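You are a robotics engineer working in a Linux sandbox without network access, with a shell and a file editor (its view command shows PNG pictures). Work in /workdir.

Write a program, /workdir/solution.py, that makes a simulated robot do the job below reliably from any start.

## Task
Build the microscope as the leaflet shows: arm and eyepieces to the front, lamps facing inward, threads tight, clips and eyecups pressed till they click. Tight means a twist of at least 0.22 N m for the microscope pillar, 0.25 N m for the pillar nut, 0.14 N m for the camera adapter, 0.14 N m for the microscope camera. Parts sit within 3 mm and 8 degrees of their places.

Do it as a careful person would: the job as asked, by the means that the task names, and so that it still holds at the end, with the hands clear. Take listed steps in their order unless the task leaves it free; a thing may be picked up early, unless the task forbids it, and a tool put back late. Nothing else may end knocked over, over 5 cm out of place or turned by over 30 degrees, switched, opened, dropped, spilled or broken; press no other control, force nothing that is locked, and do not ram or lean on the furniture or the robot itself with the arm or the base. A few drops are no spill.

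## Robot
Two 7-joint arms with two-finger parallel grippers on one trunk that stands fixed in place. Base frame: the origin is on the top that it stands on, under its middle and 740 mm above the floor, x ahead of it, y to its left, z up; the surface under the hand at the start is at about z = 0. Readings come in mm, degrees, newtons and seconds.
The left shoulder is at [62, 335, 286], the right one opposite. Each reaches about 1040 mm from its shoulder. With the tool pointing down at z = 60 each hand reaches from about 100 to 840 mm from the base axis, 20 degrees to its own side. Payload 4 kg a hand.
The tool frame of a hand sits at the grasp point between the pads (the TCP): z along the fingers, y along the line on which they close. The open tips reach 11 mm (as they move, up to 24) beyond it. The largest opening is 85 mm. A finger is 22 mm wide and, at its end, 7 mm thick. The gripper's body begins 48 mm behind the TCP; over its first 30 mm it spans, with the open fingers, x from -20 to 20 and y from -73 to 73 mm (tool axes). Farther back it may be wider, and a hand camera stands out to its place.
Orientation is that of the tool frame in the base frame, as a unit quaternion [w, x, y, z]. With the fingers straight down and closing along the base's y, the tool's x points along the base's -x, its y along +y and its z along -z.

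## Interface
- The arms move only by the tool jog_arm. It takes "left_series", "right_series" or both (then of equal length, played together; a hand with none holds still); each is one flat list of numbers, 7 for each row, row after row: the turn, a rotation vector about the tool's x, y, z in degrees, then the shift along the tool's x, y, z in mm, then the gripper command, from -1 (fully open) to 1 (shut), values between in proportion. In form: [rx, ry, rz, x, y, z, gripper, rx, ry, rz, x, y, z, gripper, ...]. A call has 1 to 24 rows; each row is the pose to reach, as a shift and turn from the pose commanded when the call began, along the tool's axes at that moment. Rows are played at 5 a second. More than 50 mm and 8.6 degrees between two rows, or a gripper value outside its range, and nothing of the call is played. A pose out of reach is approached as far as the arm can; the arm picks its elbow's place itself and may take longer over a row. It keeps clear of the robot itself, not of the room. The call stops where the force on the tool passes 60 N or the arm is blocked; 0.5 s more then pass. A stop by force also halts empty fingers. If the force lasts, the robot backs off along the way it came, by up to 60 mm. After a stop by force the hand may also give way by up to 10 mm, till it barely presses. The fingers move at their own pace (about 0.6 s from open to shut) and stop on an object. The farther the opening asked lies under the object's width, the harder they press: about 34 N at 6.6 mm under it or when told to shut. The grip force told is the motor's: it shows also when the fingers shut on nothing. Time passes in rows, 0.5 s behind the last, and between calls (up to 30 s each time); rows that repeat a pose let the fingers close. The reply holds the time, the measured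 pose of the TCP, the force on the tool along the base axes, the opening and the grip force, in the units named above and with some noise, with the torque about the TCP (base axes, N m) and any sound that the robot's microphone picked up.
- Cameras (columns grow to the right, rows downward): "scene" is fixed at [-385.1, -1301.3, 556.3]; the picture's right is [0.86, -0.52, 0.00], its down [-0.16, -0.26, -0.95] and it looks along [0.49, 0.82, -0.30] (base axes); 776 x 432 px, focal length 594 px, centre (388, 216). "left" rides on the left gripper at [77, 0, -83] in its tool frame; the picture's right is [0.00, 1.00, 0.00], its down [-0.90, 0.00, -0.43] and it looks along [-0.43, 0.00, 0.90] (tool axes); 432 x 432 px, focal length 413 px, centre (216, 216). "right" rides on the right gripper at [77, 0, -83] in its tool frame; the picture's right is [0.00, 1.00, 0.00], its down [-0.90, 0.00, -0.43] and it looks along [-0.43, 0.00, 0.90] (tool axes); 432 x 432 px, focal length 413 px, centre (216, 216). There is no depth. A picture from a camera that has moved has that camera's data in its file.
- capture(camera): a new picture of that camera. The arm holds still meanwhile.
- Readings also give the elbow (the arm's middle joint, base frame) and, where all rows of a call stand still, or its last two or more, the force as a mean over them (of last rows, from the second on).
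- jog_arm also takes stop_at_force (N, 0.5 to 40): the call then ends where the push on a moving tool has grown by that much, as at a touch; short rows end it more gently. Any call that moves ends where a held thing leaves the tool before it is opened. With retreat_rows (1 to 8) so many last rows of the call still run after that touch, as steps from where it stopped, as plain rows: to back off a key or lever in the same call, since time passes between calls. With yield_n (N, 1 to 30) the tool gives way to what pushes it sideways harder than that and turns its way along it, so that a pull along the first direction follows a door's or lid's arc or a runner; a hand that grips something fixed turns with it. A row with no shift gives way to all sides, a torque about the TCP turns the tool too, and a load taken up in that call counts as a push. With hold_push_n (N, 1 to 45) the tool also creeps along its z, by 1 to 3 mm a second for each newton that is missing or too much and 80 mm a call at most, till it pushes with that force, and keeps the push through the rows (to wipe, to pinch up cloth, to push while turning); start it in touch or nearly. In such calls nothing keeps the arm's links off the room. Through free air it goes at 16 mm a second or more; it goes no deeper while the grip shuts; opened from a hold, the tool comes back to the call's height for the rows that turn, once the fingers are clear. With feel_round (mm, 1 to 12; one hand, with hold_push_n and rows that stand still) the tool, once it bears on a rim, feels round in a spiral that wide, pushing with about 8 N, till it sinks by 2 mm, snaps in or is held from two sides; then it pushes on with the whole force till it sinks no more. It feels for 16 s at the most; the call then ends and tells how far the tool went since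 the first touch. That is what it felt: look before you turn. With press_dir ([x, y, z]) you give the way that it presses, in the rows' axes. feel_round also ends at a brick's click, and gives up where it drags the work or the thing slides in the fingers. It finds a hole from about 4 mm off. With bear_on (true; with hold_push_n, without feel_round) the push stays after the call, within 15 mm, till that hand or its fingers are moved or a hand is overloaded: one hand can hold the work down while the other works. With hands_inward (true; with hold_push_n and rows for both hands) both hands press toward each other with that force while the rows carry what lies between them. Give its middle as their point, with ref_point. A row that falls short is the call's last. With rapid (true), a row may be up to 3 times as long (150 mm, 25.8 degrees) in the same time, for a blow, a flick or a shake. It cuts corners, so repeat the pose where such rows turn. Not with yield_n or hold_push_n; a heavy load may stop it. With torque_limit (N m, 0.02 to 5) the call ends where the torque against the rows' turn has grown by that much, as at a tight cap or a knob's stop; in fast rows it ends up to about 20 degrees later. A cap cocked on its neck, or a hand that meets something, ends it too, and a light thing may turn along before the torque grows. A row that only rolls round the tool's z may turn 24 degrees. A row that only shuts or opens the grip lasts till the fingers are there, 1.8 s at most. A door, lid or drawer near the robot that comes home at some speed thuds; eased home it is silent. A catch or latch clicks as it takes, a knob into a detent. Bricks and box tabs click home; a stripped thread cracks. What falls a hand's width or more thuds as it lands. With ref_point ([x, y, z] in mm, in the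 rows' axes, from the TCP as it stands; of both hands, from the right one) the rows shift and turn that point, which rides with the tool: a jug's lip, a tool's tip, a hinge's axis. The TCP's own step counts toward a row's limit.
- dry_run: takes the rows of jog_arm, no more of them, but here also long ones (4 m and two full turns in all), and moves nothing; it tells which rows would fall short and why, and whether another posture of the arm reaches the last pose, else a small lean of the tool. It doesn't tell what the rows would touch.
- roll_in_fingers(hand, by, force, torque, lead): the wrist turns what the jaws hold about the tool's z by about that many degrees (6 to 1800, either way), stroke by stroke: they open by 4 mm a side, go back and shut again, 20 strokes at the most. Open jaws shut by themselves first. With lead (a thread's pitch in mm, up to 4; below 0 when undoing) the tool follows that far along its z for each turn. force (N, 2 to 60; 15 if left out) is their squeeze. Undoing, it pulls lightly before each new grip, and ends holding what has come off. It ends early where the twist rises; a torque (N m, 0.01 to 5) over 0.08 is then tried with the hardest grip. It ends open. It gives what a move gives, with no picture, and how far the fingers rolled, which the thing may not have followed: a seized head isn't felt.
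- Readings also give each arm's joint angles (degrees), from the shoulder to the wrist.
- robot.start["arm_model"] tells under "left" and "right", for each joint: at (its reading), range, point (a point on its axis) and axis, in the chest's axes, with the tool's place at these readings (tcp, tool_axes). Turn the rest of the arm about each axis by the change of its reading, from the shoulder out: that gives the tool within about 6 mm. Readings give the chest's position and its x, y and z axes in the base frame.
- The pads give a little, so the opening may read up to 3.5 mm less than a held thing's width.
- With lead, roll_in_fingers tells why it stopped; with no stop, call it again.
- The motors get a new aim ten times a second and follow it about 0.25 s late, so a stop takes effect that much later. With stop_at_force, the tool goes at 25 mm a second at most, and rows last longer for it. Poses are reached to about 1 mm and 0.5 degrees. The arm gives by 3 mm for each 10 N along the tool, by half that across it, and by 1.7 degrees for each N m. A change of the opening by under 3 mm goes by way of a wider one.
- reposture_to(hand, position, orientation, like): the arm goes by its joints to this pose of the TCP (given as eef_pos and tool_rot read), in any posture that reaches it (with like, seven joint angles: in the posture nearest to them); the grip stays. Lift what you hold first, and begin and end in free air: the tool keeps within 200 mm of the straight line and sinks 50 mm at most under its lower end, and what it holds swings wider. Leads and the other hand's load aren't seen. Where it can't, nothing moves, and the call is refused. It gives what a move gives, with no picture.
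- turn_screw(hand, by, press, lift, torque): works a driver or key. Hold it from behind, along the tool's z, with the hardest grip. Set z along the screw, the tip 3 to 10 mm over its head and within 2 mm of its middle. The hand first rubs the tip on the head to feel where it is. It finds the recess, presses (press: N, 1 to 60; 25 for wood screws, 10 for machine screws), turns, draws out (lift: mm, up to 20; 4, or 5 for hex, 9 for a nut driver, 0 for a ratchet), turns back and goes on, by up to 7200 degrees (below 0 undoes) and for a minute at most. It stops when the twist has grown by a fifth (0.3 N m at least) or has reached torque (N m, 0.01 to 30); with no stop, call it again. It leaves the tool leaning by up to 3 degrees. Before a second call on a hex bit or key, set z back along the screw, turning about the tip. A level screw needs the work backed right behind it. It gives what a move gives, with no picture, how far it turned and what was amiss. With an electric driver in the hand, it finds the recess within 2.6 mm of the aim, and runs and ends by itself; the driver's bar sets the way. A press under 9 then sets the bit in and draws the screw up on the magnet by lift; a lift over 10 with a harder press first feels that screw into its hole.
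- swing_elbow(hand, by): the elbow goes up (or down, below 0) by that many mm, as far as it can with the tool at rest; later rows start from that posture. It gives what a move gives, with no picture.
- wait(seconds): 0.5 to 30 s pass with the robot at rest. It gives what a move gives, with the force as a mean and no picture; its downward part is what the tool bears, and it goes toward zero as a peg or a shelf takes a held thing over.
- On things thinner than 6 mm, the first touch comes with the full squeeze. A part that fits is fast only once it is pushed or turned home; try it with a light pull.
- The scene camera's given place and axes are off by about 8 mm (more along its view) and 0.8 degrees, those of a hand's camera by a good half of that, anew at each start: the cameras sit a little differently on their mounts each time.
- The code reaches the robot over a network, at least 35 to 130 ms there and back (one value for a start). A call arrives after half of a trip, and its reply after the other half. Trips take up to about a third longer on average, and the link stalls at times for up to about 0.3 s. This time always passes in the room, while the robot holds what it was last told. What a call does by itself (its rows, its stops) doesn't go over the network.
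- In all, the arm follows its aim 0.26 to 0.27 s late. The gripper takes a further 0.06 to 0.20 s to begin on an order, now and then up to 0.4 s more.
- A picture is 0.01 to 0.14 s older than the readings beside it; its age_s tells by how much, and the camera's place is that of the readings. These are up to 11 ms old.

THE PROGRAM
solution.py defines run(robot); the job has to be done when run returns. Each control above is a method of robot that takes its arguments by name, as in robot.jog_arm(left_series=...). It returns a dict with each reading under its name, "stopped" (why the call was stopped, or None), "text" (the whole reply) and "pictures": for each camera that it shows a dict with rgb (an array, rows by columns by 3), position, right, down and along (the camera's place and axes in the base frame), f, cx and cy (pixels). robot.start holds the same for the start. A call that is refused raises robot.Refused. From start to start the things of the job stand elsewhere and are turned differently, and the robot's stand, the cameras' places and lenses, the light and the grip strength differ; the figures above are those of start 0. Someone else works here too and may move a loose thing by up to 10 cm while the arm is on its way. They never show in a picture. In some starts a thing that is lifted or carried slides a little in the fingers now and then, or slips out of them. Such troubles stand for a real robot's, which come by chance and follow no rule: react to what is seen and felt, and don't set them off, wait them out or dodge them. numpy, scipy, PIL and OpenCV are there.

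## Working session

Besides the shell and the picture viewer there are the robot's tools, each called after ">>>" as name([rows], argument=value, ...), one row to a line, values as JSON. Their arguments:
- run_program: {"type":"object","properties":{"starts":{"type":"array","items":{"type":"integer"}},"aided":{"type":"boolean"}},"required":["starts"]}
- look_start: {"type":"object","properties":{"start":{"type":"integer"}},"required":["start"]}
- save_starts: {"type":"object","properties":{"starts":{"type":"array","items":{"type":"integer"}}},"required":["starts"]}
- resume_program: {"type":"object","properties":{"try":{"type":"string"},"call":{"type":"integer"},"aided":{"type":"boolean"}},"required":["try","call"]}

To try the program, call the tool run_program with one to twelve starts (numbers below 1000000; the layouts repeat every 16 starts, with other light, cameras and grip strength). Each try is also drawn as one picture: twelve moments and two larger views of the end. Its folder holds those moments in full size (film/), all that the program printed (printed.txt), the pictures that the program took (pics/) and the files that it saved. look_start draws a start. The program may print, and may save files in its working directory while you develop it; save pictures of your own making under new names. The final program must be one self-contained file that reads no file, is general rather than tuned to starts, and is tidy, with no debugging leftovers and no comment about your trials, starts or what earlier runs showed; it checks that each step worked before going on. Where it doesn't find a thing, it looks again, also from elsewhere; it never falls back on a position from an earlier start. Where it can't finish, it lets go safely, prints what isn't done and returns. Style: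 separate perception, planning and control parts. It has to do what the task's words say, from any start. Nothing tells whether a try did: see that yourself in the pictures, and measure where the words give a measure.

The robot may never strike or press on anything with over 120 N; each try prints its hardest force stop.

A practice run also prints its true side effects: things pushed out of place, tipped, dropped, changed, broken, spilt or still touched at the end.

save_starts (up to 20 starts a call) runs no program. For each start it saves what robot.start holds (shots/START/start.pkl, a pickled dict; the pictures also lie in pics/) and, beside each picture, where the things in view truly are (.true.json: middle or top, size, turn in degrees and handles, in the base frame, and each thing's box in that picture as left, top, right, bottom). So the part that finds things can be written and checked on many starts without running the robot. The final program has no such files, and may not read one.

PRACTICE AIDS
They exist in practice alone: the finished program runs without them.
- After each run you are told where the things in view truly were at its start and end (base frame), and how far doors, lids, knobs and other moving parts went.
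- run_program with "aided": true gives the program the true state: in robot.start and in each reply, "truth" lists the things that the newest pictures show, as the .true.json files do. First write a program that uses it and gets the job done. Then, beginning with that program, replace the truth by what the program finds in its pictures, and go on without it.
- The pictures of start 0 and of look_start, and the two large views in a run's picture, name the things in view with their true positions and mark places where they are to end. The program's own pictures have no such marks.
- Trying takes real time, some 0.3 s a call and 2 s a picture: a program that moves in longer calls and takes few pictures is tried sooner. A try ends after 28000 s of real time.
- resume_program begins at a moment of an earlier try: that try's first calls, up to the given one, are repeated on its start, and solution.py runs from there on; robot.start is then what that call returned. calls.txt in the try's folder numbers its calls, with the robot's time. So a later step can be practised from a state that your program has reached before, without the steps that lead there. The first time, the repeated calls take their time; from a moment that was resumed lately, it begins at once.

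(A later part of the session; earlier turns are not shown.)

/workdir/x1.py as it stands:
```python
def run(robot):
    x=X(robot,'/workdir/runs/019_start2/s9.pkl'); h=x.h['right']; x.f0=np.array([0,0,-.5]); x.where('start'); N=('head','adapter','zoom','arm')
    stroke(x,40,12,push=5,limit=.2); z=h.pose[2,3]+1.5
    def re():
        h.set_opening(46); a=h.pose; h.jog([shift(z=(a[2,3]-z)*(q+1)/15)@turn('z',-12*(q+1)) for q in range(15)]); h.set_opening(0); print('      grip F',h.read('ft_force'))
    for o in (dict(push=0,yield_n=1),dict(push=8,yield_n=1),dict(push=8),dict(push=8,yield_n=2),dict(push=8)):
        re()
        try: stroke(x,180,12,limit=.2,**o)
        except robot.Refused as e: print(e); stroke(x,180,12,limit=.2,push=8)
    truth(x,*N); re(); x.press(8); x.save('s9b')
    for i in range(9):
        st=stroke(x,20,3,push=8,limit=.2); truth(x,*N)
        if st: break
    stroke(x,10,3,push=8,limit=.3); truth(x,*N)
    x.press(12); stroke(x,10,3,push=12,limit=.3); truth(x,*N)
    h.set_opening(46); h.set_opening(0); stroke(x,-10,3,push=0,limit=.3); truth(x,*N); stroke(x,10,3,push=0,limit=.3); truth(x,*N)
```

```bash
cd /workdir && ls -la && wc -l src/*.py x0.py x1.py lib.py
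```

```text
total 172
drwxr-xr-x  8 agent agent  4096 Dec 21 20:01 .
drwxr-xr-x 22 root  root   4096 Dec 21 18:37 ..
-rw-r--r--  1 agent agent  4317 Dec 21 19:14 cal.py
-rw-r--r--  1 agent agent  1826 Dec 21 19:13 d2.py
-rw-r--r--  1 agent agent  6544 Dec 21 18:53 devlib.py
-rw-r--r--  1 agent agent  4560 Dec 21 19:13 dims.py
-rw-r--r--  1 agent agent   455 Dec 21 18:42 e1.py
-rw-r--r--  1 agent agent  2766 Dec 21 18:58 e2.py
-rw-r--r--  1 agent agent  1398 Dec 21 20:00 lib.py
-rw-r--r--  1 agent agent   779 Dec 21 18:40 lst.py
-rw-r--r--  1 agent agent  1687 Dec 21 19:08 meas.py
-rwxr-xr-x  1 agent agent    44 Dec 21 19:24 mk.sh
-rw-r--r--  1 agent agent   631 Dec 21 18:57 mont.py
drwxr-xr-x  2 agent agent  4096 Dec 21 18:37 pics
-rw-r--r--  1 agent agent  4002 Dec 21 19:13 pm.py
drwxr-xr-x 22 agent agent  4096 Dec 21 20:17 runs
drwxr-xr-x 18 agent agent  4096 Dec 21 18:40 shots
-rw-r--r--  1 agent agent 55486 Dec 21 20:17 solution.py
drwxr-xr-x  2 agent agent  4096 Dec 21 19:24 src
drwxr-xr-x  3 agent agent  4096 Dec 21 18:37 start0
-rw-r--r--  1 agent agent  1725 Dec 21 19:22 t1.py
drwxr-xr-x  2 agent agent  4096 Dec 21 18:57 tmp
-rw-r--r--  1 agent agent 11535 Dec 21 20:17 x0.py
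-rw-r--r--  1 agent agent  1037 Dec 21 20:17 x1.py
   16 src/00_head.py
  183 src/10_geometry.py
  174 src/20_models.py
  219 src/30_vision.py
  224 src/50_planning.py
   99 src/60_control.py
  166 x0.py
   16 x1.py
   21 lib.py
 1118 total
```

```bash
cd /workdir && cat src/00_head.py src/10_geometry.py src/20_models.py
```

```text
"""Builds the stereo microscope of the leaflet with a two-armed robot.

The file has five parts: geometry, the models of the parts and of the hand,
perception, planning and control.  The job that ties them together comes last.
Lengths are in mm and angles in degrees; a pose is a 4 x 4 matrix.
"""
import itertools
from dataclasses import dataclass, field
from functools import cached_property, lru_cache

import cv2
import numpy as np
from scipy.optimize import least_squares
from scipy.spatial import cKDTree
from scipy.spatial.transform import Rotation


# ======================================================================
# Geometry
# ======================================================================

UP = np.array([0.0, 0.0, 1.0])


def shift(x=0.0, y=0.0, z=0.0):
    pose = np.eye(4)
    pose[:3, 3] = x, y, z
    return pose


def turn(axis, degrees):
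    """The pose turned about the axis 'x', 'y' or 'z'."""
    i = 'xyz'.index(axis)
    j, k = (i + 1) % 3, (i + 2) % 3
    c, s = np.cos(np.radians(degrees)), np.sin(np.radians(degrees))
    pose = np.eye(4)
    pose[j, j], pose[j, k], pose[k, j], pose[k, k] = c, -s, s, c
    return pose


def make_pose(rotation, position):
    pose = np.eye(4)
    pose[:3, :3], pose[:3, 3] = rotation, position
    return pose


def inverse(pose):
    return make_pose(pose[:3, :3].T, -pose[:3, :3].T @ pose[:3, 3])


def apply(pose, points):
    return np.asarray(points, float) @ pose[:3, :3].T + pose[:3, 3]


def from_twist(twist):
    """The pose for a shift (3 numbers) and a rotation vector (3 more)."""
    return make_pose(Rotation.from_rotvec(twist[3:6], degrees=True).as_matrix(), twist[:3])


def to_twist(pose):
    return np.r_[pose[:3, 3], Rotation.from_matrix(pose[:3, :3]).as_rotvec(degrees=True)]


def gap(a, b):
    """The distance and the angle between two poses."""
    twist = to_twist(inverse(a) @ b)
    return np.linalg.norm(twist[:3]), np.linalg.norm(twist[3:])


def between(a, b, share):
    return a @ from_twist(to_twist(inverse(a) @ b) * share)


def unit(vector):
    return vector / np.maximum(np.linalg.norm(vector, axis=-1, keepdims=True), 1e-9)


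def heading(vector):
    return np.degrees(np.arctan2(vector[1], vector[0]))


def angle_between(a, b):
    return np.degrees(np.arccos(np.clip(unit(a) @ unit(b), -1, 1)))


def wrap(degrees):
    return (degrees + 180) % 360 - 180


def lathe(profile, pose=np.eye(4), sides=36):
    """A round solid.  The profile lists (radius, z) points, from below over the
    outside to the top; a third entry gives the material from that point on."""
    angles = np.linspace(0, 2 * np.pi, sides, endpoint=False)
    rings = [np.c_[r * np.cos(angles), r * np.sin(angles), np.full(sides, z)] for r, z, *_ in profile]
    return apply(pose, rings), materials_along(profile)


def slab(length, width, corner, profile, pose=np.eye(4)):
    """A solid with the outline of a rounded rectangle.  The profile lists
    (inset, z) points as for lathe; an inset of None stands for the middle."""
    steps = 5 if corner > 2 else 1
    angles = np.radians([90 * (side + k / steps) for side in range(4) for k in range(steps + 1)])
    signs = np.repeat([[1, 1], [-1, 1], [-1, -1], [1, -1]], steps + 1, axis=0)
    rings = []
    for inset, z, *_ in profile:
        ring = np.zeros((len(angles), 2))
        if inset is not None:
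            radius = max(corner - inset, 0.2)
            ring = signs * ([length / 2 - inset - radius, width / 2 - inset - radius])
            ring = ring + radius * np.c_[np.cos(angles), np.sin(angles)]
        rings.append(np.c_[ring, np.full(len(ring), z)])
    return apply(pose, rings), materials_along(profile)


def block(xs, ys, zs, material, corner=0.2, bevel=0.0):
    """A box between the given bounds."""
    profile = [(None, zs[0], material), (0, zs[0]), (0, zs[1]), (None, zs[1])]
    if bevel:
        profile[1:3] = [(bevel, zs[0]), (0, zs[0] + bevel), (0, zs[1] - bevel), (bevel, zs[1])]
    return slab(xs[1] - xs[0], ys[1] - ys[0], corner, profile, shift(np.mean(xs), np.mean(ys)))


def rod(start, end, radius, material):
    """A cylinder between two points."""
    start, end = np.array(start, float), np.array(end, float)
    length = np.linalg.norm(end - start)
    rotation = Rotation.align_vectors([end - start], [UP])[0].as_matrix()
    profile = [(0, 0, material), (radius, 0), (radius, length), (0, length)]
    return lathe(profile, make_pose(rotation, start), 16)


def materials_along(profile):
    materials = []
    for point in profile[:-1]:
        materials.append(point[2] if len(point) > 2 else materials[-1])
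    return materials


class Mesh:
    """The flat faces of some solids, with points along their edges."""

    def __init__(self, solids):
        quads, materials, ends, sides = [], [], [], []
        count = 0
        for rings, ring_materials in solids:
            bands, n = len(rings) - 1, rings.shape[1]
            following = np.roll(rings, -1, axis=1)
            quads.append(np.stack([rings[:-1], following[:-1], following[1:], rings[1:]], 2).reshape(-1, 4, 3))
            materials.append(np.repeat(ring_materials, n))
            face = count + np.arange(bands * n).reshape(bands, n)
            closed = np.allclose(rings[0], rings[-1])
            below, above = (np.roll(face, 1, 0), face) if closed else (face[:-1], face[1:])
            rim = slice(0, -1) if closed else slice(1, -1)
            ends += [np.stack([rings[rim], following[rim]], 2).reshape(-1, 2, 3),
                     np.stack([rings[:-1], rings[1:]], 2).reshape(-1, 2, 3)]
            sides += [np.c_[below.ravel(), above.ravel()], np.c_[np.roll(face, 1, 1).ravel(), face.ravel()]]
            count += bands * n
        self.quads, self.materials = np.vstack(quads), np.concatenate(materials)
        cross = np.cross(self.quads[:, 2] - self.quads[:, 0], self.quads[:, 3] - self.quads[:, 1])
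        self.normals, self.areas = unit(cross), np.linalg.norm(cross, axis=1) / 2
        self.centres = self.quads.mean(1)
        self.edge_ends, self.edge_faces = np.vstack(ends), np.vstack(sides)
        corners = self.quads.reshape(-1, 3)
        self.low, self.high = corners.min(0), corners.max(0)
        self.middle = (self.low + self.high) / 2
        self.radius = np.linalg.norm(corners - self.middle, axis=1).max()

    @cached_property
    def edge_samples(self):
        """Points on the edges that can show: point, direction, length, both faces, whether it is a crease."""
        first, second = self.edge_faces.T
        bend = (self.normals[first] * self.normals[second]).sum(1)
        painted = self.materials[first] != self.materials[second]
        along = self.edge_ends[:, 1] - self.edge_ends[:, 0]
        length = np.linalg.norm(along, axis=1)
        counts = np.where(((bend < 0.9999) | painted) & (length > 0.5), np.ceil(length / 2.5), 0).astype(int)
        edge = np.repeat(np.arange(len(counts)), counts)
        share = (np.arange(len(edge)) - (np.cumsum(counts) - counts)[edge] + 0.5) / counts[edge]
        points = self.edge_ends[edge, 0] + along[edge] * share[:, None]
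        crease = (bend < 0.5) | painted
        return points, unit(along[edge]), length[edge] / counts[edge], self.edge_faces[edge], crease[edge]

    def scatter(self, count, weights=1.0):
        """Points spread evenly over the faces, and the face of each."""
        total = np.cumsum(self.areas * weights)
        index = np.arange(count)
        face = np.searchsorted(total, (index + 0.5) / count * total[-1])
        u, v = (index * 0.7548777 % 1)[:, None], (index * 0.5698403 % 1)[:, None]
        a, b, c, d = self.quads[face].transpose(1, 0, 2)
        near, far = np.linalg.norm(b - a, axis=1)[:, None], np.linalg.norm(c - d, axis=1)[:, None]
        v = v * (near + far) / (near + np.sqrt(near ** 2 + v * (far ** 2 - near ** 2)) + 1e-9)
        return (a + (b - a) * u) * (1 - v) + (d + (c - d) * u) * v, face

    @cached_property
    def cloud(self):
        """Points some 4 mm apart that stand for the solid in collision tests."""
        points = np.vstack([self.scatter(int(self.areas.sum() / 8))[0], self.edge_samples[0]])
        return points[np.unique(np.floor(points / 4).astype(int), axis=0, return_index=True)[1]]



# ======================================================================
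# Models of the parts and of the hand
# ======================================================================

DARK, WHITE, CHROME, BLUE, RED, BRASS, GREY, WOOD = range(8)
TINTS = np.array([[45, 45, 48], [205, 203, 200], [160, 160, 160], [25, 70, 170],
                  [185, 25, 22], [170, 130, 30], [80, 82, 90], [150, 108, 68]], float)


def tube_mesh(inner, outer, height, material):
    return Mesh([lathe([(inner, 0, material), (outer, 0), (outer, height), (inner, height), (inner, 0)])])


def base_mesh():
    solids = [slab(210, 180, 18, [(None, 0, WHITE), (2.6, 0), (0, 2.6), (0, 17.4), (2.6, 20), (None, 20)]),
              lathe([(4.7, 20, CHROME), (4.7, 33.8), (4, 34.5), (0, 34.5)], shift(75), 20),
              lathe([(34.7, 20, WHITE), (34.7, 22.6), (29.5, 22.6, GREY), (29.5, 20.5), (0, 20.5)], shift(-20), 48)]
    for side in (-1, 1):
        solids += [lathe([(7, 20, CHROME), (7, 27.7), (2.9, 27.7), (2.9, 20), (0, 20)], shift(26, 22 * side), 20),
                   slab(23, 23, 1.5, [(0, 20, DARK), (0, 42), (4.9, 42), (4.9, 22), (None, 22)], shift(-20, 72 * side))]
    return Mesh(solids)


def clip_mesh():
    return Mesh([lathe([(0, 0, CHROME), (2.4, 0), (2.4, 7.3), (6, 7.3), (6, 18), (5, 19), (0, 19)], sides=20),
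                 block((-42, -4), (-3.8, 3.8), (8.5, 9.3), CHROME)])


def lamp_mesh():
    neck = [(0, 0, 44.5), (0, 0, 65.7), (5, 0, 77), (16.5, 0, 79)]
    shade = [(0, 0, DARK), (9, 0), (9, 15), (5, 21), (0, 21)]
    return Mesh([block((-6, 6), (-6, 6), (0, 22), DARK), block((-8, 8), (-8, 8), (22, 44.5), DARK, 1.2),
                 *(rod(a, b, 3.9, CHROME) for a, b in zip(neck, neck[1:])),
                 lathe(shade, shift(30, 0, 65.4) @ turn('y', -43), 24)])


def arm_mesh():
    knob = [(0, 26.3, DARK), (17, 26.3), (17, 43.8), (14, 46.8), (0, 46.8)]
    return Mesh([block((-28, 28), (-25, 25), (0, 60), WHITE, 6),
                 lathe([(11.5, 60.05, WHITE), (11.49, 60.1, GREY), (0, 60.1)]),
                 block((-40, -28), (-15, 15), (15.5, 55.5), DARK),
                 block((-66, -28), (-19.6, 19.6), (0, 15.3), WHITE),
                 lathe([(26.5, 0, WHITE), (35, 0), (35, 15.4), (26.5, 15.4), (26.5, 0)], shift(-95), 48),
                 *(lathe(knob, shift(-11, 0, 35.5) @ turn('x', angle)) for angle in (-90, 90))])


def tube_mouth(side):
    """The mouth of one of the head's two eyepiece tubes."""
    return shift(-49, 31 * side, 69.7) @ turn('y', -45)


def head_mesh():
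    tube = [(15.5, -50, WHITE), (15.5, -24, DARK), (15.5, 0), (12.1, 0), (12.1, -24), (0, -24)]
    return Mesh([lathe([(0, 0, DARK), (20, 0), (20, 11)]),
                 block((-28, 28), (-47, 47), (11, 51), WHITE, 6, 4),
                 lathe([(16, 51, DARK), (16, 65), (10.8, 65), (10.8, 51.5, GREY), (0, 51.5)], shift(9)),
                 *(lathe(tube, tube_mouth(side)) for side in (-1, 1))])


MESHES = {
    'base': base_mesh(),
    'disc': Mesh([lathe([(0, 0, DARK), (29, 0), (29, 8), (0, 8)], sides=48)]),
    'clip': clip_mesh(),
    'lamp': lamp_mesh(),
    'pillar': Mesh([lathe([(0, 0, CHROME), (20.3, 0), (20.3, 12), (18, 16), (11, 16), (11, 199), (5, 199),
                           (5, 210.3), (4.3, 211), (0, 211)])]),
    'sleeve': tube_mesh(11.5, 17, 104, DARK),
    'arm': arm_mesh(),
    'collar': tube_mesh(12, 19, 20, BLUE),
    'nut': Mesh([lathe([(0, 0, DARK), (19.7, 0), (19.7, 16), (16.5, 20), (0, 20)])]),
    'zoom': Mesh([lathe([(0, 0, DARK), (22.7, 0), (22.7, 18.5, WHITE), (26, 18.5), (26, 48), (29, 48), (29, 56, DARK),
                         (29.5, 56), (29.5, 76), (29, 76, WHITE), (29, 100), (21, 100), (21, 90), (0, 90)], sides=48)]),
    'head': head_mesh(),
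    'relay': Mesh([lathe([(0, 0, BRASS), (10, 0), (10, 26), (7.3, 26, GREY), (0, 26)])]),
    'adapter': Mesh([lathe([(0, 0, CHROME), (20, 0), (20, 19), (17, 23), (17, 38), (11.7, 38), (11.7, 44),
                            (9, 44, DARK), (9, 41), (0, 41)])]),
    'camera': Mesh([lathe([(0, 0, DARK), (16.7, 0), (16.7, 8)]),
                    slab(48, 48, 5, [(None, 8, RED), (0, 8), (0, 44.2), (0.8, 45), (4, 45, GREY), (None, 45)])]),
    'eyepiece': Mesh([lathe([(0, 0, CHROME), (11.2, 0), (11.2, 24.5, DARK), (15, 24.5), (15, 46.6), (12.7, 46.6),
                             (12.7, 52), (10.3, 52, GREY), (0, 52)])]),
    'eyecup': Mesh([lathe([(13, 0, DARK), (16.8, 0), (16.8, 9), (18.2, 17), (16.7, 17), (11, 7), (11, 6),
                           (13, 6), (13, 0)])]),
}


def fingertip_reach(width):
    """How far the fingertips stand out beyond the TCP."""
    return np.interp(width, [0, 15, 42, 65, 85], [23.9, 24.3, 22.3, 17.9, 10.9])


def finger_boxes(width):
    """The bounds (x, y, z) of the links of both fingers in the tool frame."""
    tip, inner = fingertip_reach(width), width / 2
    links = [(11, inner, inner + 7, tip - 38, tip), (11, inner + 7, inner + 14, tip - 45, tip - 8),
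             (14, inner, inner + 32, tip - 58, tip - 38), (20, inner / 2, 50 + 0.28 * width, -50, tip - 50)]
    return [((-half, half), sorted((side * near, side * far)), (back, front))
            for half, near, far, back, front in links for side in (-1, 1)]


def hand_boxes(width):
    """The fingers, the gripper's body and the cameras on it."""
    spread = 62 + 0.14 * width
    return np.array(finger_boxes(width) + [
        ((-20, 20), (-spread, spread), (-95, -46)), ((-57, 97), (-23, 23), (-140, -76)),
        ((-38, 38), (-42, 42), (-140, -88)), ((-45, 90), (-46, 46), (-190, -140))])


@dataclass(frozen=True)
class Grip:
    """Where the fingers take a part: across a width, with their tips no lower than the floor."""
    width: float
    floor: float
    azimuths: tuple = tuple(range(0, 360, 15))
    centre: float = 0.0
    most_tilt: float = 50.0


GRIPS = {
    'disc': Grip(58, 3.4, most_tilt=30),
    'clip': Grip(12, 10.5),
    'lamp': Grip(16, 24.5, (0, 180)),
    'pillar': Grip(22, 165, most_tilt=20),
    'sleeve': Grip(34, 72),
    'arm': Grip(68, 37, (90, 270), centre=-6, most_tilt=40),
    'collar': Grip(38, 3),
    'nut': Grip(39, 3),
    'zoom': Grip(58, 77),
    'head': Grip(32, 52.7, centre=9, most_tilt=40),
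    'relay': Grip(20, 15.5),
    'adapter': Grip(34, 24.5),
    'camera': Grip(48, 20, (0, 90, 180, 270)),
    'eyepiece': Grip(30, 27),
    'eyecup': Grip(35, 2.5),
}

# The turn about its own axis after which a part looks the same; 0 for round parts.
SYMMETRY = {kind: 0 for kind in MESHES} | {'base': 360, 'clip': 360, 'lamp': 360, 'arm': 360, 'head': 360, 'camera': 90}


@dataclass(frozen=True)
class Step:
    """A step of the leaflet: a part goes in by a depth, to its seat on a part built before."""
    name: str
    kind: str
    onto: str
    seat: np.ndarray
    depth: float
    click: bool = False
    torque: float = 0.0


STEPS = [
    Step('stage disc', 'disc', 'base', shift(-20, 0, 20.5), 2.5),
    *(Step(f'{name} clip', 'clip', 'base', shift(26, 22 * side, 20.4), 7.3, click=True)
      for name, side in (('first', 1), ('second', -1))),
    *(Step(f'{name} lamp', 'lamp', 'base', shift(-20, 72 * side, 20) @ turn('z', -90 * side), 22)
      for name, side in (('first', 1), ('second', -1))),
    Step('pillar', 'pillar', 'base', shift(75, 0, 20), 14.5, torque=0.22),
    Step('riser sleeve', 'sleeve', 'pillar', shift(z=16), 195),
    Step('focus arm', 'arm', 'base', shift(75, 0, 140), 91),
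    Step('collar', 'collar', 'focus arm', shift(z=60), 31),
    Step('pillar nut', 'nut', 'collar', shift(z=20), 11, torque=0.25),
    Step('zoom body', 'zoom', 'focus arm', shift(-95, 0, 15.4 - 48), 48),
    Step('viewing head', 'head', 'focus arm', shift(-95, 0, 15.4 + 52 - 11), 11),
    Step('relay lens', 'relay', 'viewing head', shift(9, 0, 51.5), 13.5),
    Step('camera adapter', 'adapter', 'viewing head', shift(9, 0, 53), 12, torque=0.14),
    Step('camera', 'camera', 'camera adapter', shift(z=38), 6, torque=0.14),
    *(Step(f'{name} eyepiece', 'eyepiece', 'viewing head', tube_mouth(side) @ shift(z=-24.5), 24.5)
      for name, side in (('first', 1), ('second', -1))),
    *(Step(f'{name} eyecup', 'eyecup', f'{name} eyepiece', shift(z=46.6), 5.4, click=True)
      for name in ('first', 'second')),
]
```

```bash
cd /workdir && cat src/30_vision.py src/50_planning.py
```

```text
# ======================================================================
# Perception
# ======================================================================

@dataclass(eq=False)
class Body:
    """A mesh at a pose."""
    mesh: Mesh
    pose: np.ndarray


class View:
    """A picture, the pose of its camera (x right, y down, z along) and the robot's own parts in sight."""

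    def __init__(self, picture, mount_error=np.eye(4), own_parts=()):
        axes = np.c_[picture['right'], picture['down'], picture['along']]
        self.told = make_pose(Rotation.from_matrix(axes).as_matrix(), picture['position'])
        self.pose = self.told @ mount_error
        self.rgb = picture['rgb']
        self.focal = picture['f']
        self.centre = np.array([picture['cx'], picture['cy']]) - 0.5
        self.size = np.array(self.rgb.shape[1::-1])
        self.own_parts = list(own_parts)

    @property
    def eye(self):
        return self.pose[:3, 3]

    def project(self, points):
        """The pixels of some points, and their depths."""
        local = (points - self.eye) @ self.pose[:3, :3]
        depth = local[..., 2]
        return self.centre + self.focal * local[..., :2] / np.maximum(depth, 1)[..., None], depth

    def rays(self, pixels):
        flat = (np.asarray(pixels) - self.centre) / self.focal
        return flat @ self.pose[:3, :2].T + self.pose[:3, 2]

    def on_plane(self, pixels, z=0.0):
        rays = self.rays(pixels)
        return self.eye + rays * (z - self.eye[2]) / np.minimum(rays[..., 2:], -0.05)

    def inside(self, pixels, margin=2):
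        return ((pixels > margin) & (pixels < self.size - 1 - margin)).all(-1)

    def hidden(self, points, bodies, slack=1.0):
        """Which points lie behind one of the bodies."""
        pixels, depths = self.project(points)
        result = np.zeros(len(points), bool)
        if not len(points):
            return result
        for body in bodies:
            eye = apply(inverse(body.pose), self.eye)
            mesh = body.mesh
            facing = ((eye - mesh.centres) * mesh.normals).sum(1) > 0
            corners, corner_depths = self.project(apply(body.pose, mesh.quads[facing]))
            low, high = corners.min(1), corners.max(1)
            near = np.flatnonzero((corner_depths.min(1) > 5) & (low < pixels.max(0)).all(1)
                                  & (high > pixels.min(0)).all(1))
            u, v = pixels[:, :1], pixels[:, 1:]
            point, face = np.nonzero((u > low[near, 0]) & (u < high[near, 0]) & (v > low[near, 1]) & (v < high[near, 1]))
            face = near[face]
            side = np.roll(corners[face], -1, 1) - corners[face]
            offset = pixels[point, None] - corners[face]
            within = (side[..., 0] * offset[..., 1] - side[..., 1] * offset[..., 0] <= 1e-9).all(1)
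            local = apply(inverse(body.pose), points[point])
            normals = mesh.normals[facing][face]
            behind = ((mesh.centres[facing][face] - local) * normals).sum(1)
            slant = (unit(eye - local) * normals).sum(1)
            result[point[within & (behind > slack * slant + 0.02)]] = True
        return result

    @cached_property
    def smooth(self):
        return cv2.GaussianBlur(self.rgb.astype(np.float32), (0, 0), 0.6)


def sample(image, pixels):
    pixels = pixels.astype(np.float32)
    return cv2.remap(image, pixels[..., 0], pixels[..., 1], cv2.INTER_LINEAR, borderMode=cv2.BORDER_REPLICATE)


class Outline:
    """The edges that a body shows in a view, and the edges of the picture across each of them."""

    STEP = 0.5

    def __init__(self, body, view, others=(), reach=6.0, most=500):
        mesh = body.mesh
        points, directions, lengths, faces, crease = mesh.edge_samples
        eye = apply(inverse(body.pose), view.eye)
        facing = (((eye - mesh.centres) * mesh.normals).sum(1) > 0)[faces]
        rim = facing[:, 0] != facing[:, 1]
        index = np.flatnonzero(rim | (crease & facing.all(1)))
        pixels, depths = view.project(apply(body.pose, points[index]))
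        self.total = lengths[index].sum()
        index = index[view.inside(pixels, 4) & (depths > 20)]
        index = index[np.unique(np.linspace(0, len(index) - 1, min(len(index), 2 * most)).astype(int))]
        index = index[~view.hidden(apply(body.pose, points[index]), [body])]
        self.unblocked = ~view.hidden(apply(body.pose, points[index]), list(others) + view.own_parts, 0.3)
        self.index = index = index[self.unblocked]
        self.view = view
        self.points = apply(body.pose, points[index])
        self.pixels, self.depths = view.project(self.points)
        tangent = view.project(apply(body.pose, points[index] + 0.1 * directions[index]))[0] - self.pixels
        size = np.linalg.norm(tangent, axis=1) * 10 * lengths[index]
        tangent = unit(tangent)
        inner = np.where(facing[index, 0], faces[index, 0], faces[index, 1])
        outer = faces[index].sum(1) - inner
        inward = mesh.centres[inner] - points[index]
        inward = inward - directions[index] * (inward * directions[index]).sum(1, keepdims=True)
        inward = view.project(apply(body.pose, points[index] + 0.1 * unit(inward)))[0] - self.pixels
        normals = tangent[:, ::-1] * [1, -1]
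        self.normals = normals * np.where((normals * inward).sum(1) > 0, -1, 1)[:, None]
        self.rim = rim[index]
        self.inner, self.outer = mesh.materials[inner], np.where(self.rim, WOOD, mesh.materials[outer])
        plain = ~self.rim & (self.inner == self.outer)
        self.weights = np.minimum(size, 5) * np.where(plain, 0.35, 1.0)
        self.offsets = np.arange(-np.ceil(reach), np.ceil(reach) + 0.01, self.STEP)
        if len(index):
            self.find_edges(tangent)

    def find_edges(self, tangent):
        """Notes the strength and the exact place of each edge on the lines across the outline."""
        span = np.r_[self.offsets[0] - 2 * self.STEP, self.offsets[0] - self.STEP, self.offsets,
                     self.offsets[-1] + self.STEP, self.offsets[-1] + 2 * self.STEP]
        line = self.pixels[:, None] + span[:, None] * self.normals[:, None]
        colours = sum(sample(self.view.smooth, line + k * tangent[:, None]) for k in (-1.2, 0, 1.2)) / 3
        slope = (colours[:, 2:] - colours[:, :-2]) / (2 * self.STEP)
        steep = np.linalg.norm(slope, axis=2)
        left, middle, right = steep[:, :-2], steep[:, 1:-1], steep[:, 2:]
        peak = (middle >= left) & (middle > right)
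        self.places = self.offsets + self.STEP * peak * (left - right) / np.minimum(2 * (left + right - 2 * middle), -1e-6)
        expected = unit(TINTS[self.outer] - TINTS[self.inner])
        expected[(self.inner == CHROME) | (self.outer == CHROME)] = 0
        agreement = (slope[:, 1:-1] * expected[:, None]).sum(2) / (middle + 1e-6)
        self.strengths = peak * middle ** 2 / (middle ** 2 + 100) * np.where(agreement < -0.2, 0.2, 1.0)
        self.strengths *= (0.6 + 0.4 * middle / (middle.max(1, keepdims=True) + 1e-6))

    def jacobian(self, pivot):
        """How far each point moves across its edge for a twist about the pivot."""
        axes = self.view.pose[:3, :3]
        flat = (self.pixels - self.view.centre) / self.view.focal
        pull = np.c_[self.normals, -(self.normals * flat).sum(1)] @ axes.T * (self.view.focal / self.depths)[:, None]
        return np.c_[pull @ pivot[:3, :3], np.radians(np.cross(self.points - pivot[:3, 3], pull)) @ pivot[:3, :3]]

    def nearest(self, expected, width):
        """The edge that best fits each expected offset, and how well."""
        fitness = self.strengths * np.exp(-0.5 * ((self.places - expected[:, None]) / width) ** 2)
        best = fitness.argmax(1)
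        rows = np.arange(len(best))
        return self.places[rows, best], fitness[rows, best]

    def landscape(self, width):
        """How well an edge fits at each offset."""
        result = self.strengths.copy()
        for k in range(1, min(int(2.5 * width / self.STEP) + 1, result.shape[1])):
            fade = np.exp(-0.5 * (k * self.STEP / width) ** 2)
            result[:, k:] = np.maximum(result[:, k:], self.strengths[:, :-k] * fade)
            result[:, :-k] = np.maximum(result[:, :-k], self.strengths[:, k:] * fade)
        return result


@dataclass
class Fit:
    pose: np.ndarray
    support: float      # the share of the outline that lies on edges of the pictures
    length: float       # the length of that outline in pixels


def fit_pose(body, views, spread, others=(), pivot=None, search=True):
    """Moves a body till its outline lies on the edges in the views.  The spread
    tells how far it may be off along and about the axes of the pivot."""
    pivot = shift(*apply(body.pose, body.mesh.middle * [1, 1, 0])) if pivot is None else pivot
    spread = np.maximum(np.array(spread, float), 1e-3)
    twist = np.zeros(6)
    pose, support, length = body.pose, 0.0, 0.0
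    for stage in range(0 if search else 1, 3):
        reach = 4.0
        if stage == 0:
            arm = np.linalg.norm(apply(pose, body.mesh.middle) - pivot[:3, 3]) + body.mesh.radius
            scale = max(view.focal / np.linalg.norm(view.eye - apply(pose, body.mesh.middle)) for view in views)
            reach = np.clip(2.2 * scale * np.hypot(spread[:3].max(), np.radians(spread[3:].max()) * arm), 4, 45)
        outlines = [Outline(Body(body.mesh, pose), view, others, reach) for view in views]
        outlines = [outline for outline in outlines if len(outline.index)]
        if sum(len(outline.index) for outline in outlines) < 12:
            return Fit(body.pose, 0.0, 0.0)
        jacobian = np.vstack([outline.jacobian(pivot) for outline in outlines])
        weights = np.concatenate([outline.weights for outline in outlines])
        step = search_twist(outlines, jacobian, weights, spread, reach) if stage == 0 else np.zeros(6)
        cuts = np.cumsum([len(outline.index) for outline in outlines])[:-1]
        for width in ((2.0, 1.5, 1.2), (1.5, 1.2, 1.0, 1.0), (1.0, 1.0, 1.0))[stage]:
            found = [outline.nearest(expected, width) for outline, expected in zip(outlines, np.split(jacobian @ step, cuts))]
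            places, fitness = np.concatenate(found, axis=1)
            weighted = jacobian * (weights * fitness / 12)[:, None]
            step = np.linalg.solve(weighted.T @ jacobian + np.diag(spread ** -2), weighted.T @ places - twist / spread ** 2)
        twist = twist + step
        pose = pivot @ from_twist(twist) @ inverse(pivot) @ body.pose
        length = weights.sum()
        support = (weights * fitness).sum() / length
    return Fit(pose, support, length)


def search_twist(outlines, jacobian, weights, spread, reach):
    """Tries many twists, first widely and then round the best ones."""
    random = np.random.default_rng(0)
    keep = np.unique(np.linspace(0, len(weights) - 1, 300).astype(int))
    best = np.zeros((1, 6))
    for share, width, count in ((1.1, max(reach / 10, 1.2), 2500), (0.25, max(reach / 20, 1.0), 60), (0.08, 1.0, 40)):
        landscape = np.vstack([outline.landscape(width) for outline in outlines])[keep]
        landscape = np.pad(landscape, ((0, 0), (1, 1)))
        tried = np.vstack([best, (best[:, None] + random.normal(size=(len(best), count, 6)) * spread * share).reshape(-1, 6)])
        cells = np.rint(tried @ jacobian[keep].T / Outline.STEP).astype(int) + landscape.shape[1] // 2
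        scores = landscape[np.arange(len(keep)), np.clip(cells, 0, landscape.shape[1] - 1)] @ weights[keep]
        scores = scores / weights[keep].sum() - 0.005 * ((tried / spread) ** 2).sum(1)
        best = tried[np.argsort(-scores)[:20]]
    return best[0]



# ======================================================================
# Planning
# ======================================================================

HANGING = turn('x', 180)


class Linkage:
    """What an arm reaches with its elbow up.  A posture is six numbers: the bearing,
    distance and height of the wrist from the shoulder, the tool's lean (two) and its roll."""

    NEAREST, FARTHEST = 252, 729

    def __init__(self, start, side):
        model = start['arm_model'][side]
        points, axes = np.array(model['point']), np.array(model['axis'])
        self.shoulder = np.r_[points[0, :2], points[1, 2]] + start['chest position']
        self.upper = abs((points[3] - points[1]) @ axes[2])
        self.fore = abs((points[5] - points[3]) @ axes[4])
        self.tool = abs((model['tcp'] - points[5]) @ axes[6])
        self.signs = np.sign(axes[0, 2]) * np.array([1, 0, -1, 0, -1, 0, -1]) + [0, 1, 0, 1, 0, 1, 0]

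    def wrist(self, pose):
        return pose[:3, 3] - self.tool * pose[:3, 2]

    def posture(self, pose):
        x, y, z = self.wrist(pose) - self.shoulder
        bearing = heading((x, y))
        local = turn('z', -bearing) @ pose
        lean = unit(np.array([local[1, 2], -local[0, 2]])) * angle_between(local[:3, 2], -UP)
        roll = -heading((from_twist(np.r_[0, 0, 0, -lean, 0]) @ local)[:3, 0])
        return np.r_[bearing, np.hypot(x, y), z, lean, roll]

    def pose(self, posture):
        bearing, distance, height, *lean, roll = posture
        return (shift(*self.shoulder) @ turn('z', bearing) @ shift(distance, 0, height)
                @ from_twist([0, 0, 0, *lean, 0]) @ HANGING @ turn('z', roll) @ shift(z=self.tool))

    def within_reach(self, posture):
        """The posture with the wrist drawn in or pushed out as far as it must be."""
        limits = np.sqrt(np.maximum(np.square([self.NEAREST, self.FARTHEST]) - posture[2] ** 2, 0))
        return np.r_[posture[0], np.clip(posture[1], *limits), posture[2:]]

    def joints(self, pose):
        """The joint angles (times the signs, as the arm reads them), or None where the wrist is out of reach."""
        x, y, z = self.wrist(pose) - self.shoulder
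        span = np.sqrt(x * x + y * y + z * z)
        if not self.NEAREST - 3 < span < self.FARTHEST + 3:
            return None
        elbow = np.arccos((span ** 2 - self.upper ** 2 - self.fore ** 2) / (2 * self.upper * self.fore))
        lift = np.arccos(z / span) - np.arctan2(self.fore * np.sin(elbow), self.upper + self.fore * np.cos(elbow))
        bearing, lift, elbow = heading((x, y)), np.degrees(lift), np.degrees(elbow)
        rest = turn('y', -lift - elbow) @ turn('z', -bearing) @ pose
        twist, bend = heading(rest[:2, 2]), np.degrees(np.arccos(np.clip(rest[2, 2], -1, 1)))
        roll = heading((rest[2, 0], -rest[2, 1]))
        if abs(twist) > 110:
            twist, bend, roll = wrap(twist + 180), -bend, wrap(roll + 180)
        return np.array([bearing, lift, 0, elbow, twist, bend, roll])

    def elbow(self, joints):
        return self.shoulder + apply(turn('z', joints[0]) @ turn('y', joints[1]), [0, 0, self.upper])

    def strain(self, pose):
        """How awkward a pose is; infinite where the arm doesn't reach it."""
        joints = self.joints(pose)
        if joints is None:
            return np.inf
        bearing, _, _, elbow, twist, bend, roll = joints
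        if abs(bearing) > 150 or abs(bend) > 112 or abs(roll) > 160 or abs(wrap(twist + roll)) > 165:
            return np.inf
        return (ramp(elbow, 40, 15) + ramp(elbow, 132, 143) + ramp(abs(roll), 45, 120) + ramp(bend, 25, 0) / 2
                + ramp(abs(bend), 95, 112) + ramp(abs(twist), 30, 100) + ramp(abs(bearing), 90, 140))


def ramp(value, start, end):
    """A cost that is 0 up to the start, and has grown to 1 at the end."""
    return max((value - start) / (end - start), 0) ** 2


class Room:
    """The things that a hand must keep clear of, as a cloud of points above the desk."""

    FAR = 30.0

    def __init__(self, clouds):
        self.points = np.vstack(clouds).astype(np.float32)
        self.high = self.points[self.points[:, 2] > 170]

    def clearance(self, pose, boxes, desk=True):
        """The least distance from some boxes, which ride on a pose, to the things and to the desk."""
        middles, halves = boxes.mean(2), np.ptp(boxes, axis=2) / 2
        local = (self.points - pose[:3, 3].astype(np.float32)) @ pose[:3, :3].astype(np.float32)
        low, high = boxes[..., 0].min(0) - self.FAR, boxes[..., 1].max(0) + self.FAR
        for axis in (1, 0, 2):
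            local = local[(local[:, axis] > low[axis]) & (local[:, axis] < high[axis])]
        result = self.FAR
        if len(local):
            outside = np.abs(local[:, None] - middles) - halves
            result = min(result, np.sqrt(np.square(np.maximum(outside, 0)).sum(2).min()) + min(outside.max(2).min(), 0))
        if desk:
            result = min(result, (pose[2, 3] + middles @ pose[2, :3] - halves @ np.abs(pose[2, :3])).min())
        return result

    def arm_clearance(self, linkage, pose):
        """The least distance from the links between the gripper and the elbow."""
        joints = linkage.joints(pose)
        if joints is None:
            return -np.inf
        chain = [apply(pose, [0, 0, -220]), linkage.wrist(pose), linkage.elbow(joints)]
        result = min(chain[0][2], chain[1][2])
        for a, b in zip(chain, chain[1:]):
            share = np.clip((self.high - a) @ (b - a) / ((b - a) @ (b - a)), 0, 1)
            result = np.linalg.norm(self.high - a - share[:, None] * (b - a), axis=1).min(initial=result)
        return result - 55


def grasp_pose(kind, azimuth, tilt):
    """The tool in a part's frame.  A tilted pad has its lowest corner near the part's axis."""
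    grip = GRIPS[kind]
    angle = np.radians(abs(tilt))
    corner = 11 * max(1 - abs(tilt) / 40, 0)
    tip = shift(np.sign(tilt) * (corner - 11 * np.cos(angle)), 0, grip.floor + 11 * np.sin(angle))
    return shift(grip.centre) @ turn('z', azimuth) @ tip @ turn('y', tilt) @ HANGING @ shift(z=-fingertip_reach(grip.width))


def swept_back(boxes, distance):
    """The room that some boxes take as they come in along their z."""
    boxes = boxes.copy()
    boxes[:, 2, 0] -= distance
    return boxes


def load_box(mesh, pose):
    """The bounds of a held part in the tool frame."""
    points = apply(pose, mesh.cloud)
    return np.c_[points.min(0), points.max(0)][None]


def opening_for(kind, room=6.0):
    return min(GRIPS[kind].width + 2 * room, 85)


@dataclass
class Transfer:
    """How a hand brings a part to a goal: the grasp in the part's frame, and the part's pose at the goal."""
    side: str
    grasp: np.ndarray
    goal: np.ndarray
    cost: float


STAND_OFF = 80.0      # a hand looks at a part from this far back, and comes in from there


class Planner:
    def __init__(self, linkages):
        self.linkages = linkages

    def station_cost(self, side, room, kind, part_pose, grasp, way_out, margin):
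        """The cost of working at a part with a grasp: coming in open, and moving it along a way."""
        linkage = self.linkages[side]
        tool = part_pose @ grasp
        poses = [tool, tool @ shift(z=-STAND_OFF), shift(*way_out) @ tool]
        cost = max(linkage.strain(pose) for pose in poses)
        if cost == np.inf:
            return cost
        opened, shut = hand_boxes(opening_for(kind, margin)), hand_boxes(GRIPS[kind].width)
        tips = room.clearance(tool, np.vstack([opened[:2], shut[:2]]))
        rest = room.clearance(tool, swept_back(opened[2:], STAND_OFF))
        if tips < 0.5 or rest < 2.5:
            return np.inf
        steps = int(np.linalg.norm(way_out) // 30) + 1
        rest = min(rest, *(room.clearance(shift(*way_out * k / steps) @ tool, shut[2:]) for k in range(1, steps + 1)))
        links = min(room.arm_clearance(linkage, pose) for pose in poses)
        if rest < 2.5 or links < 10:
            return np.inf
        return cost + 2 * ramp(rest, 16, 2.5) + ramp(tips, 6, 0) / 2 + ramp(links, 60, 10)

    def transfer(self, part, room, goal, depth, tilts, sides=('left', 'right')):
        """The best way to take a part and bring it to a goal, or None."""
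        kind = part.kind
        grip, symmetry = GRIPS[kind], SYMMETRY[kind]
        own = Room([part.mesh.cloud])
        best = None
        for tilt, side in itertools.product(sorted(tilts, key=abs), sides):
            fixed = abs(tilt) / 30
            if abs(tilt) > grip.most_tilt or (best and best.cost <= fixed):
                continue
            grasps = {azimuth: grasp_pose(kind, azimuth, tilt) for azimuth in grip.azimuths}
            picks = {azimuth: self.station_cost(side, room, kind, part.pose, grasp, UP * 40, 6)
                     for azimuth, grasp in grasps.items()
                     if own.clearance(grasp, hand_boxes(grip.width)[4:], desk=False) > -1.5}
            if min(picks.values(), default=np.inf) == np.inf:
                continue
            places = {azimuth: self.station_cost(side, room, kind, goal, grasps[azimuth], goal[:3, 2] * (depth + 15), 4)
                      for azimuth in picks}
            for first, second in itertools.product(picks, places):
                cost = fixed + picks[first] + places[second]
                if (symmetry == 0 or (second - first) % symmetry == 0) and cost < (best.cost if best else np.inf):
                    best = Transfer(side, grasps[first], goal @ turn('z', second - first), cost)
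        return best

    def route(self, side, room, start, goal, boxes):
        """Poses from the start to the goal that pass over the things in between, or None."""
        linkage = self.linkages[side]
        ends = linkage.posture(start), linkage.posture(goal)
        wanted = min(25, room.clearance(start, boxes) - 2, room.clearance(goal, boxes) - 2)
        top = max(start[2, 3], goal[2, 3])
        for height in (None, *np.arange(top, 620, 45)):
            stations = list(ends)
            if height is not None:
                stations[1:1] = [end + np.r_[0, 0, height - pose[2, 3], 0, 0, 0] for end, pose in zip(ends, (start, goal))]
            poses = [start]
            for a, b in zip(stations, stations[1:]):
                size = np.abs(b - a) * [0.017 * max(a[1], b[1]), 1, 1, 6, 6, 2]
                for share in np.linspace(0, 1, int(np.linalg.norm(size) // 20) + 2)[1:]:
                    poses.append(linkage.pose(linkage.within_reach(a + (b - a) * share)))
            poses[-1] = goal
            if all(room.clearance(pose, boxes) > wanted and room.arm_clearance(linkage, pose) > min(wanted, 10)
                   for pose in poses[1:-1]):
                return poses
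        return None
```

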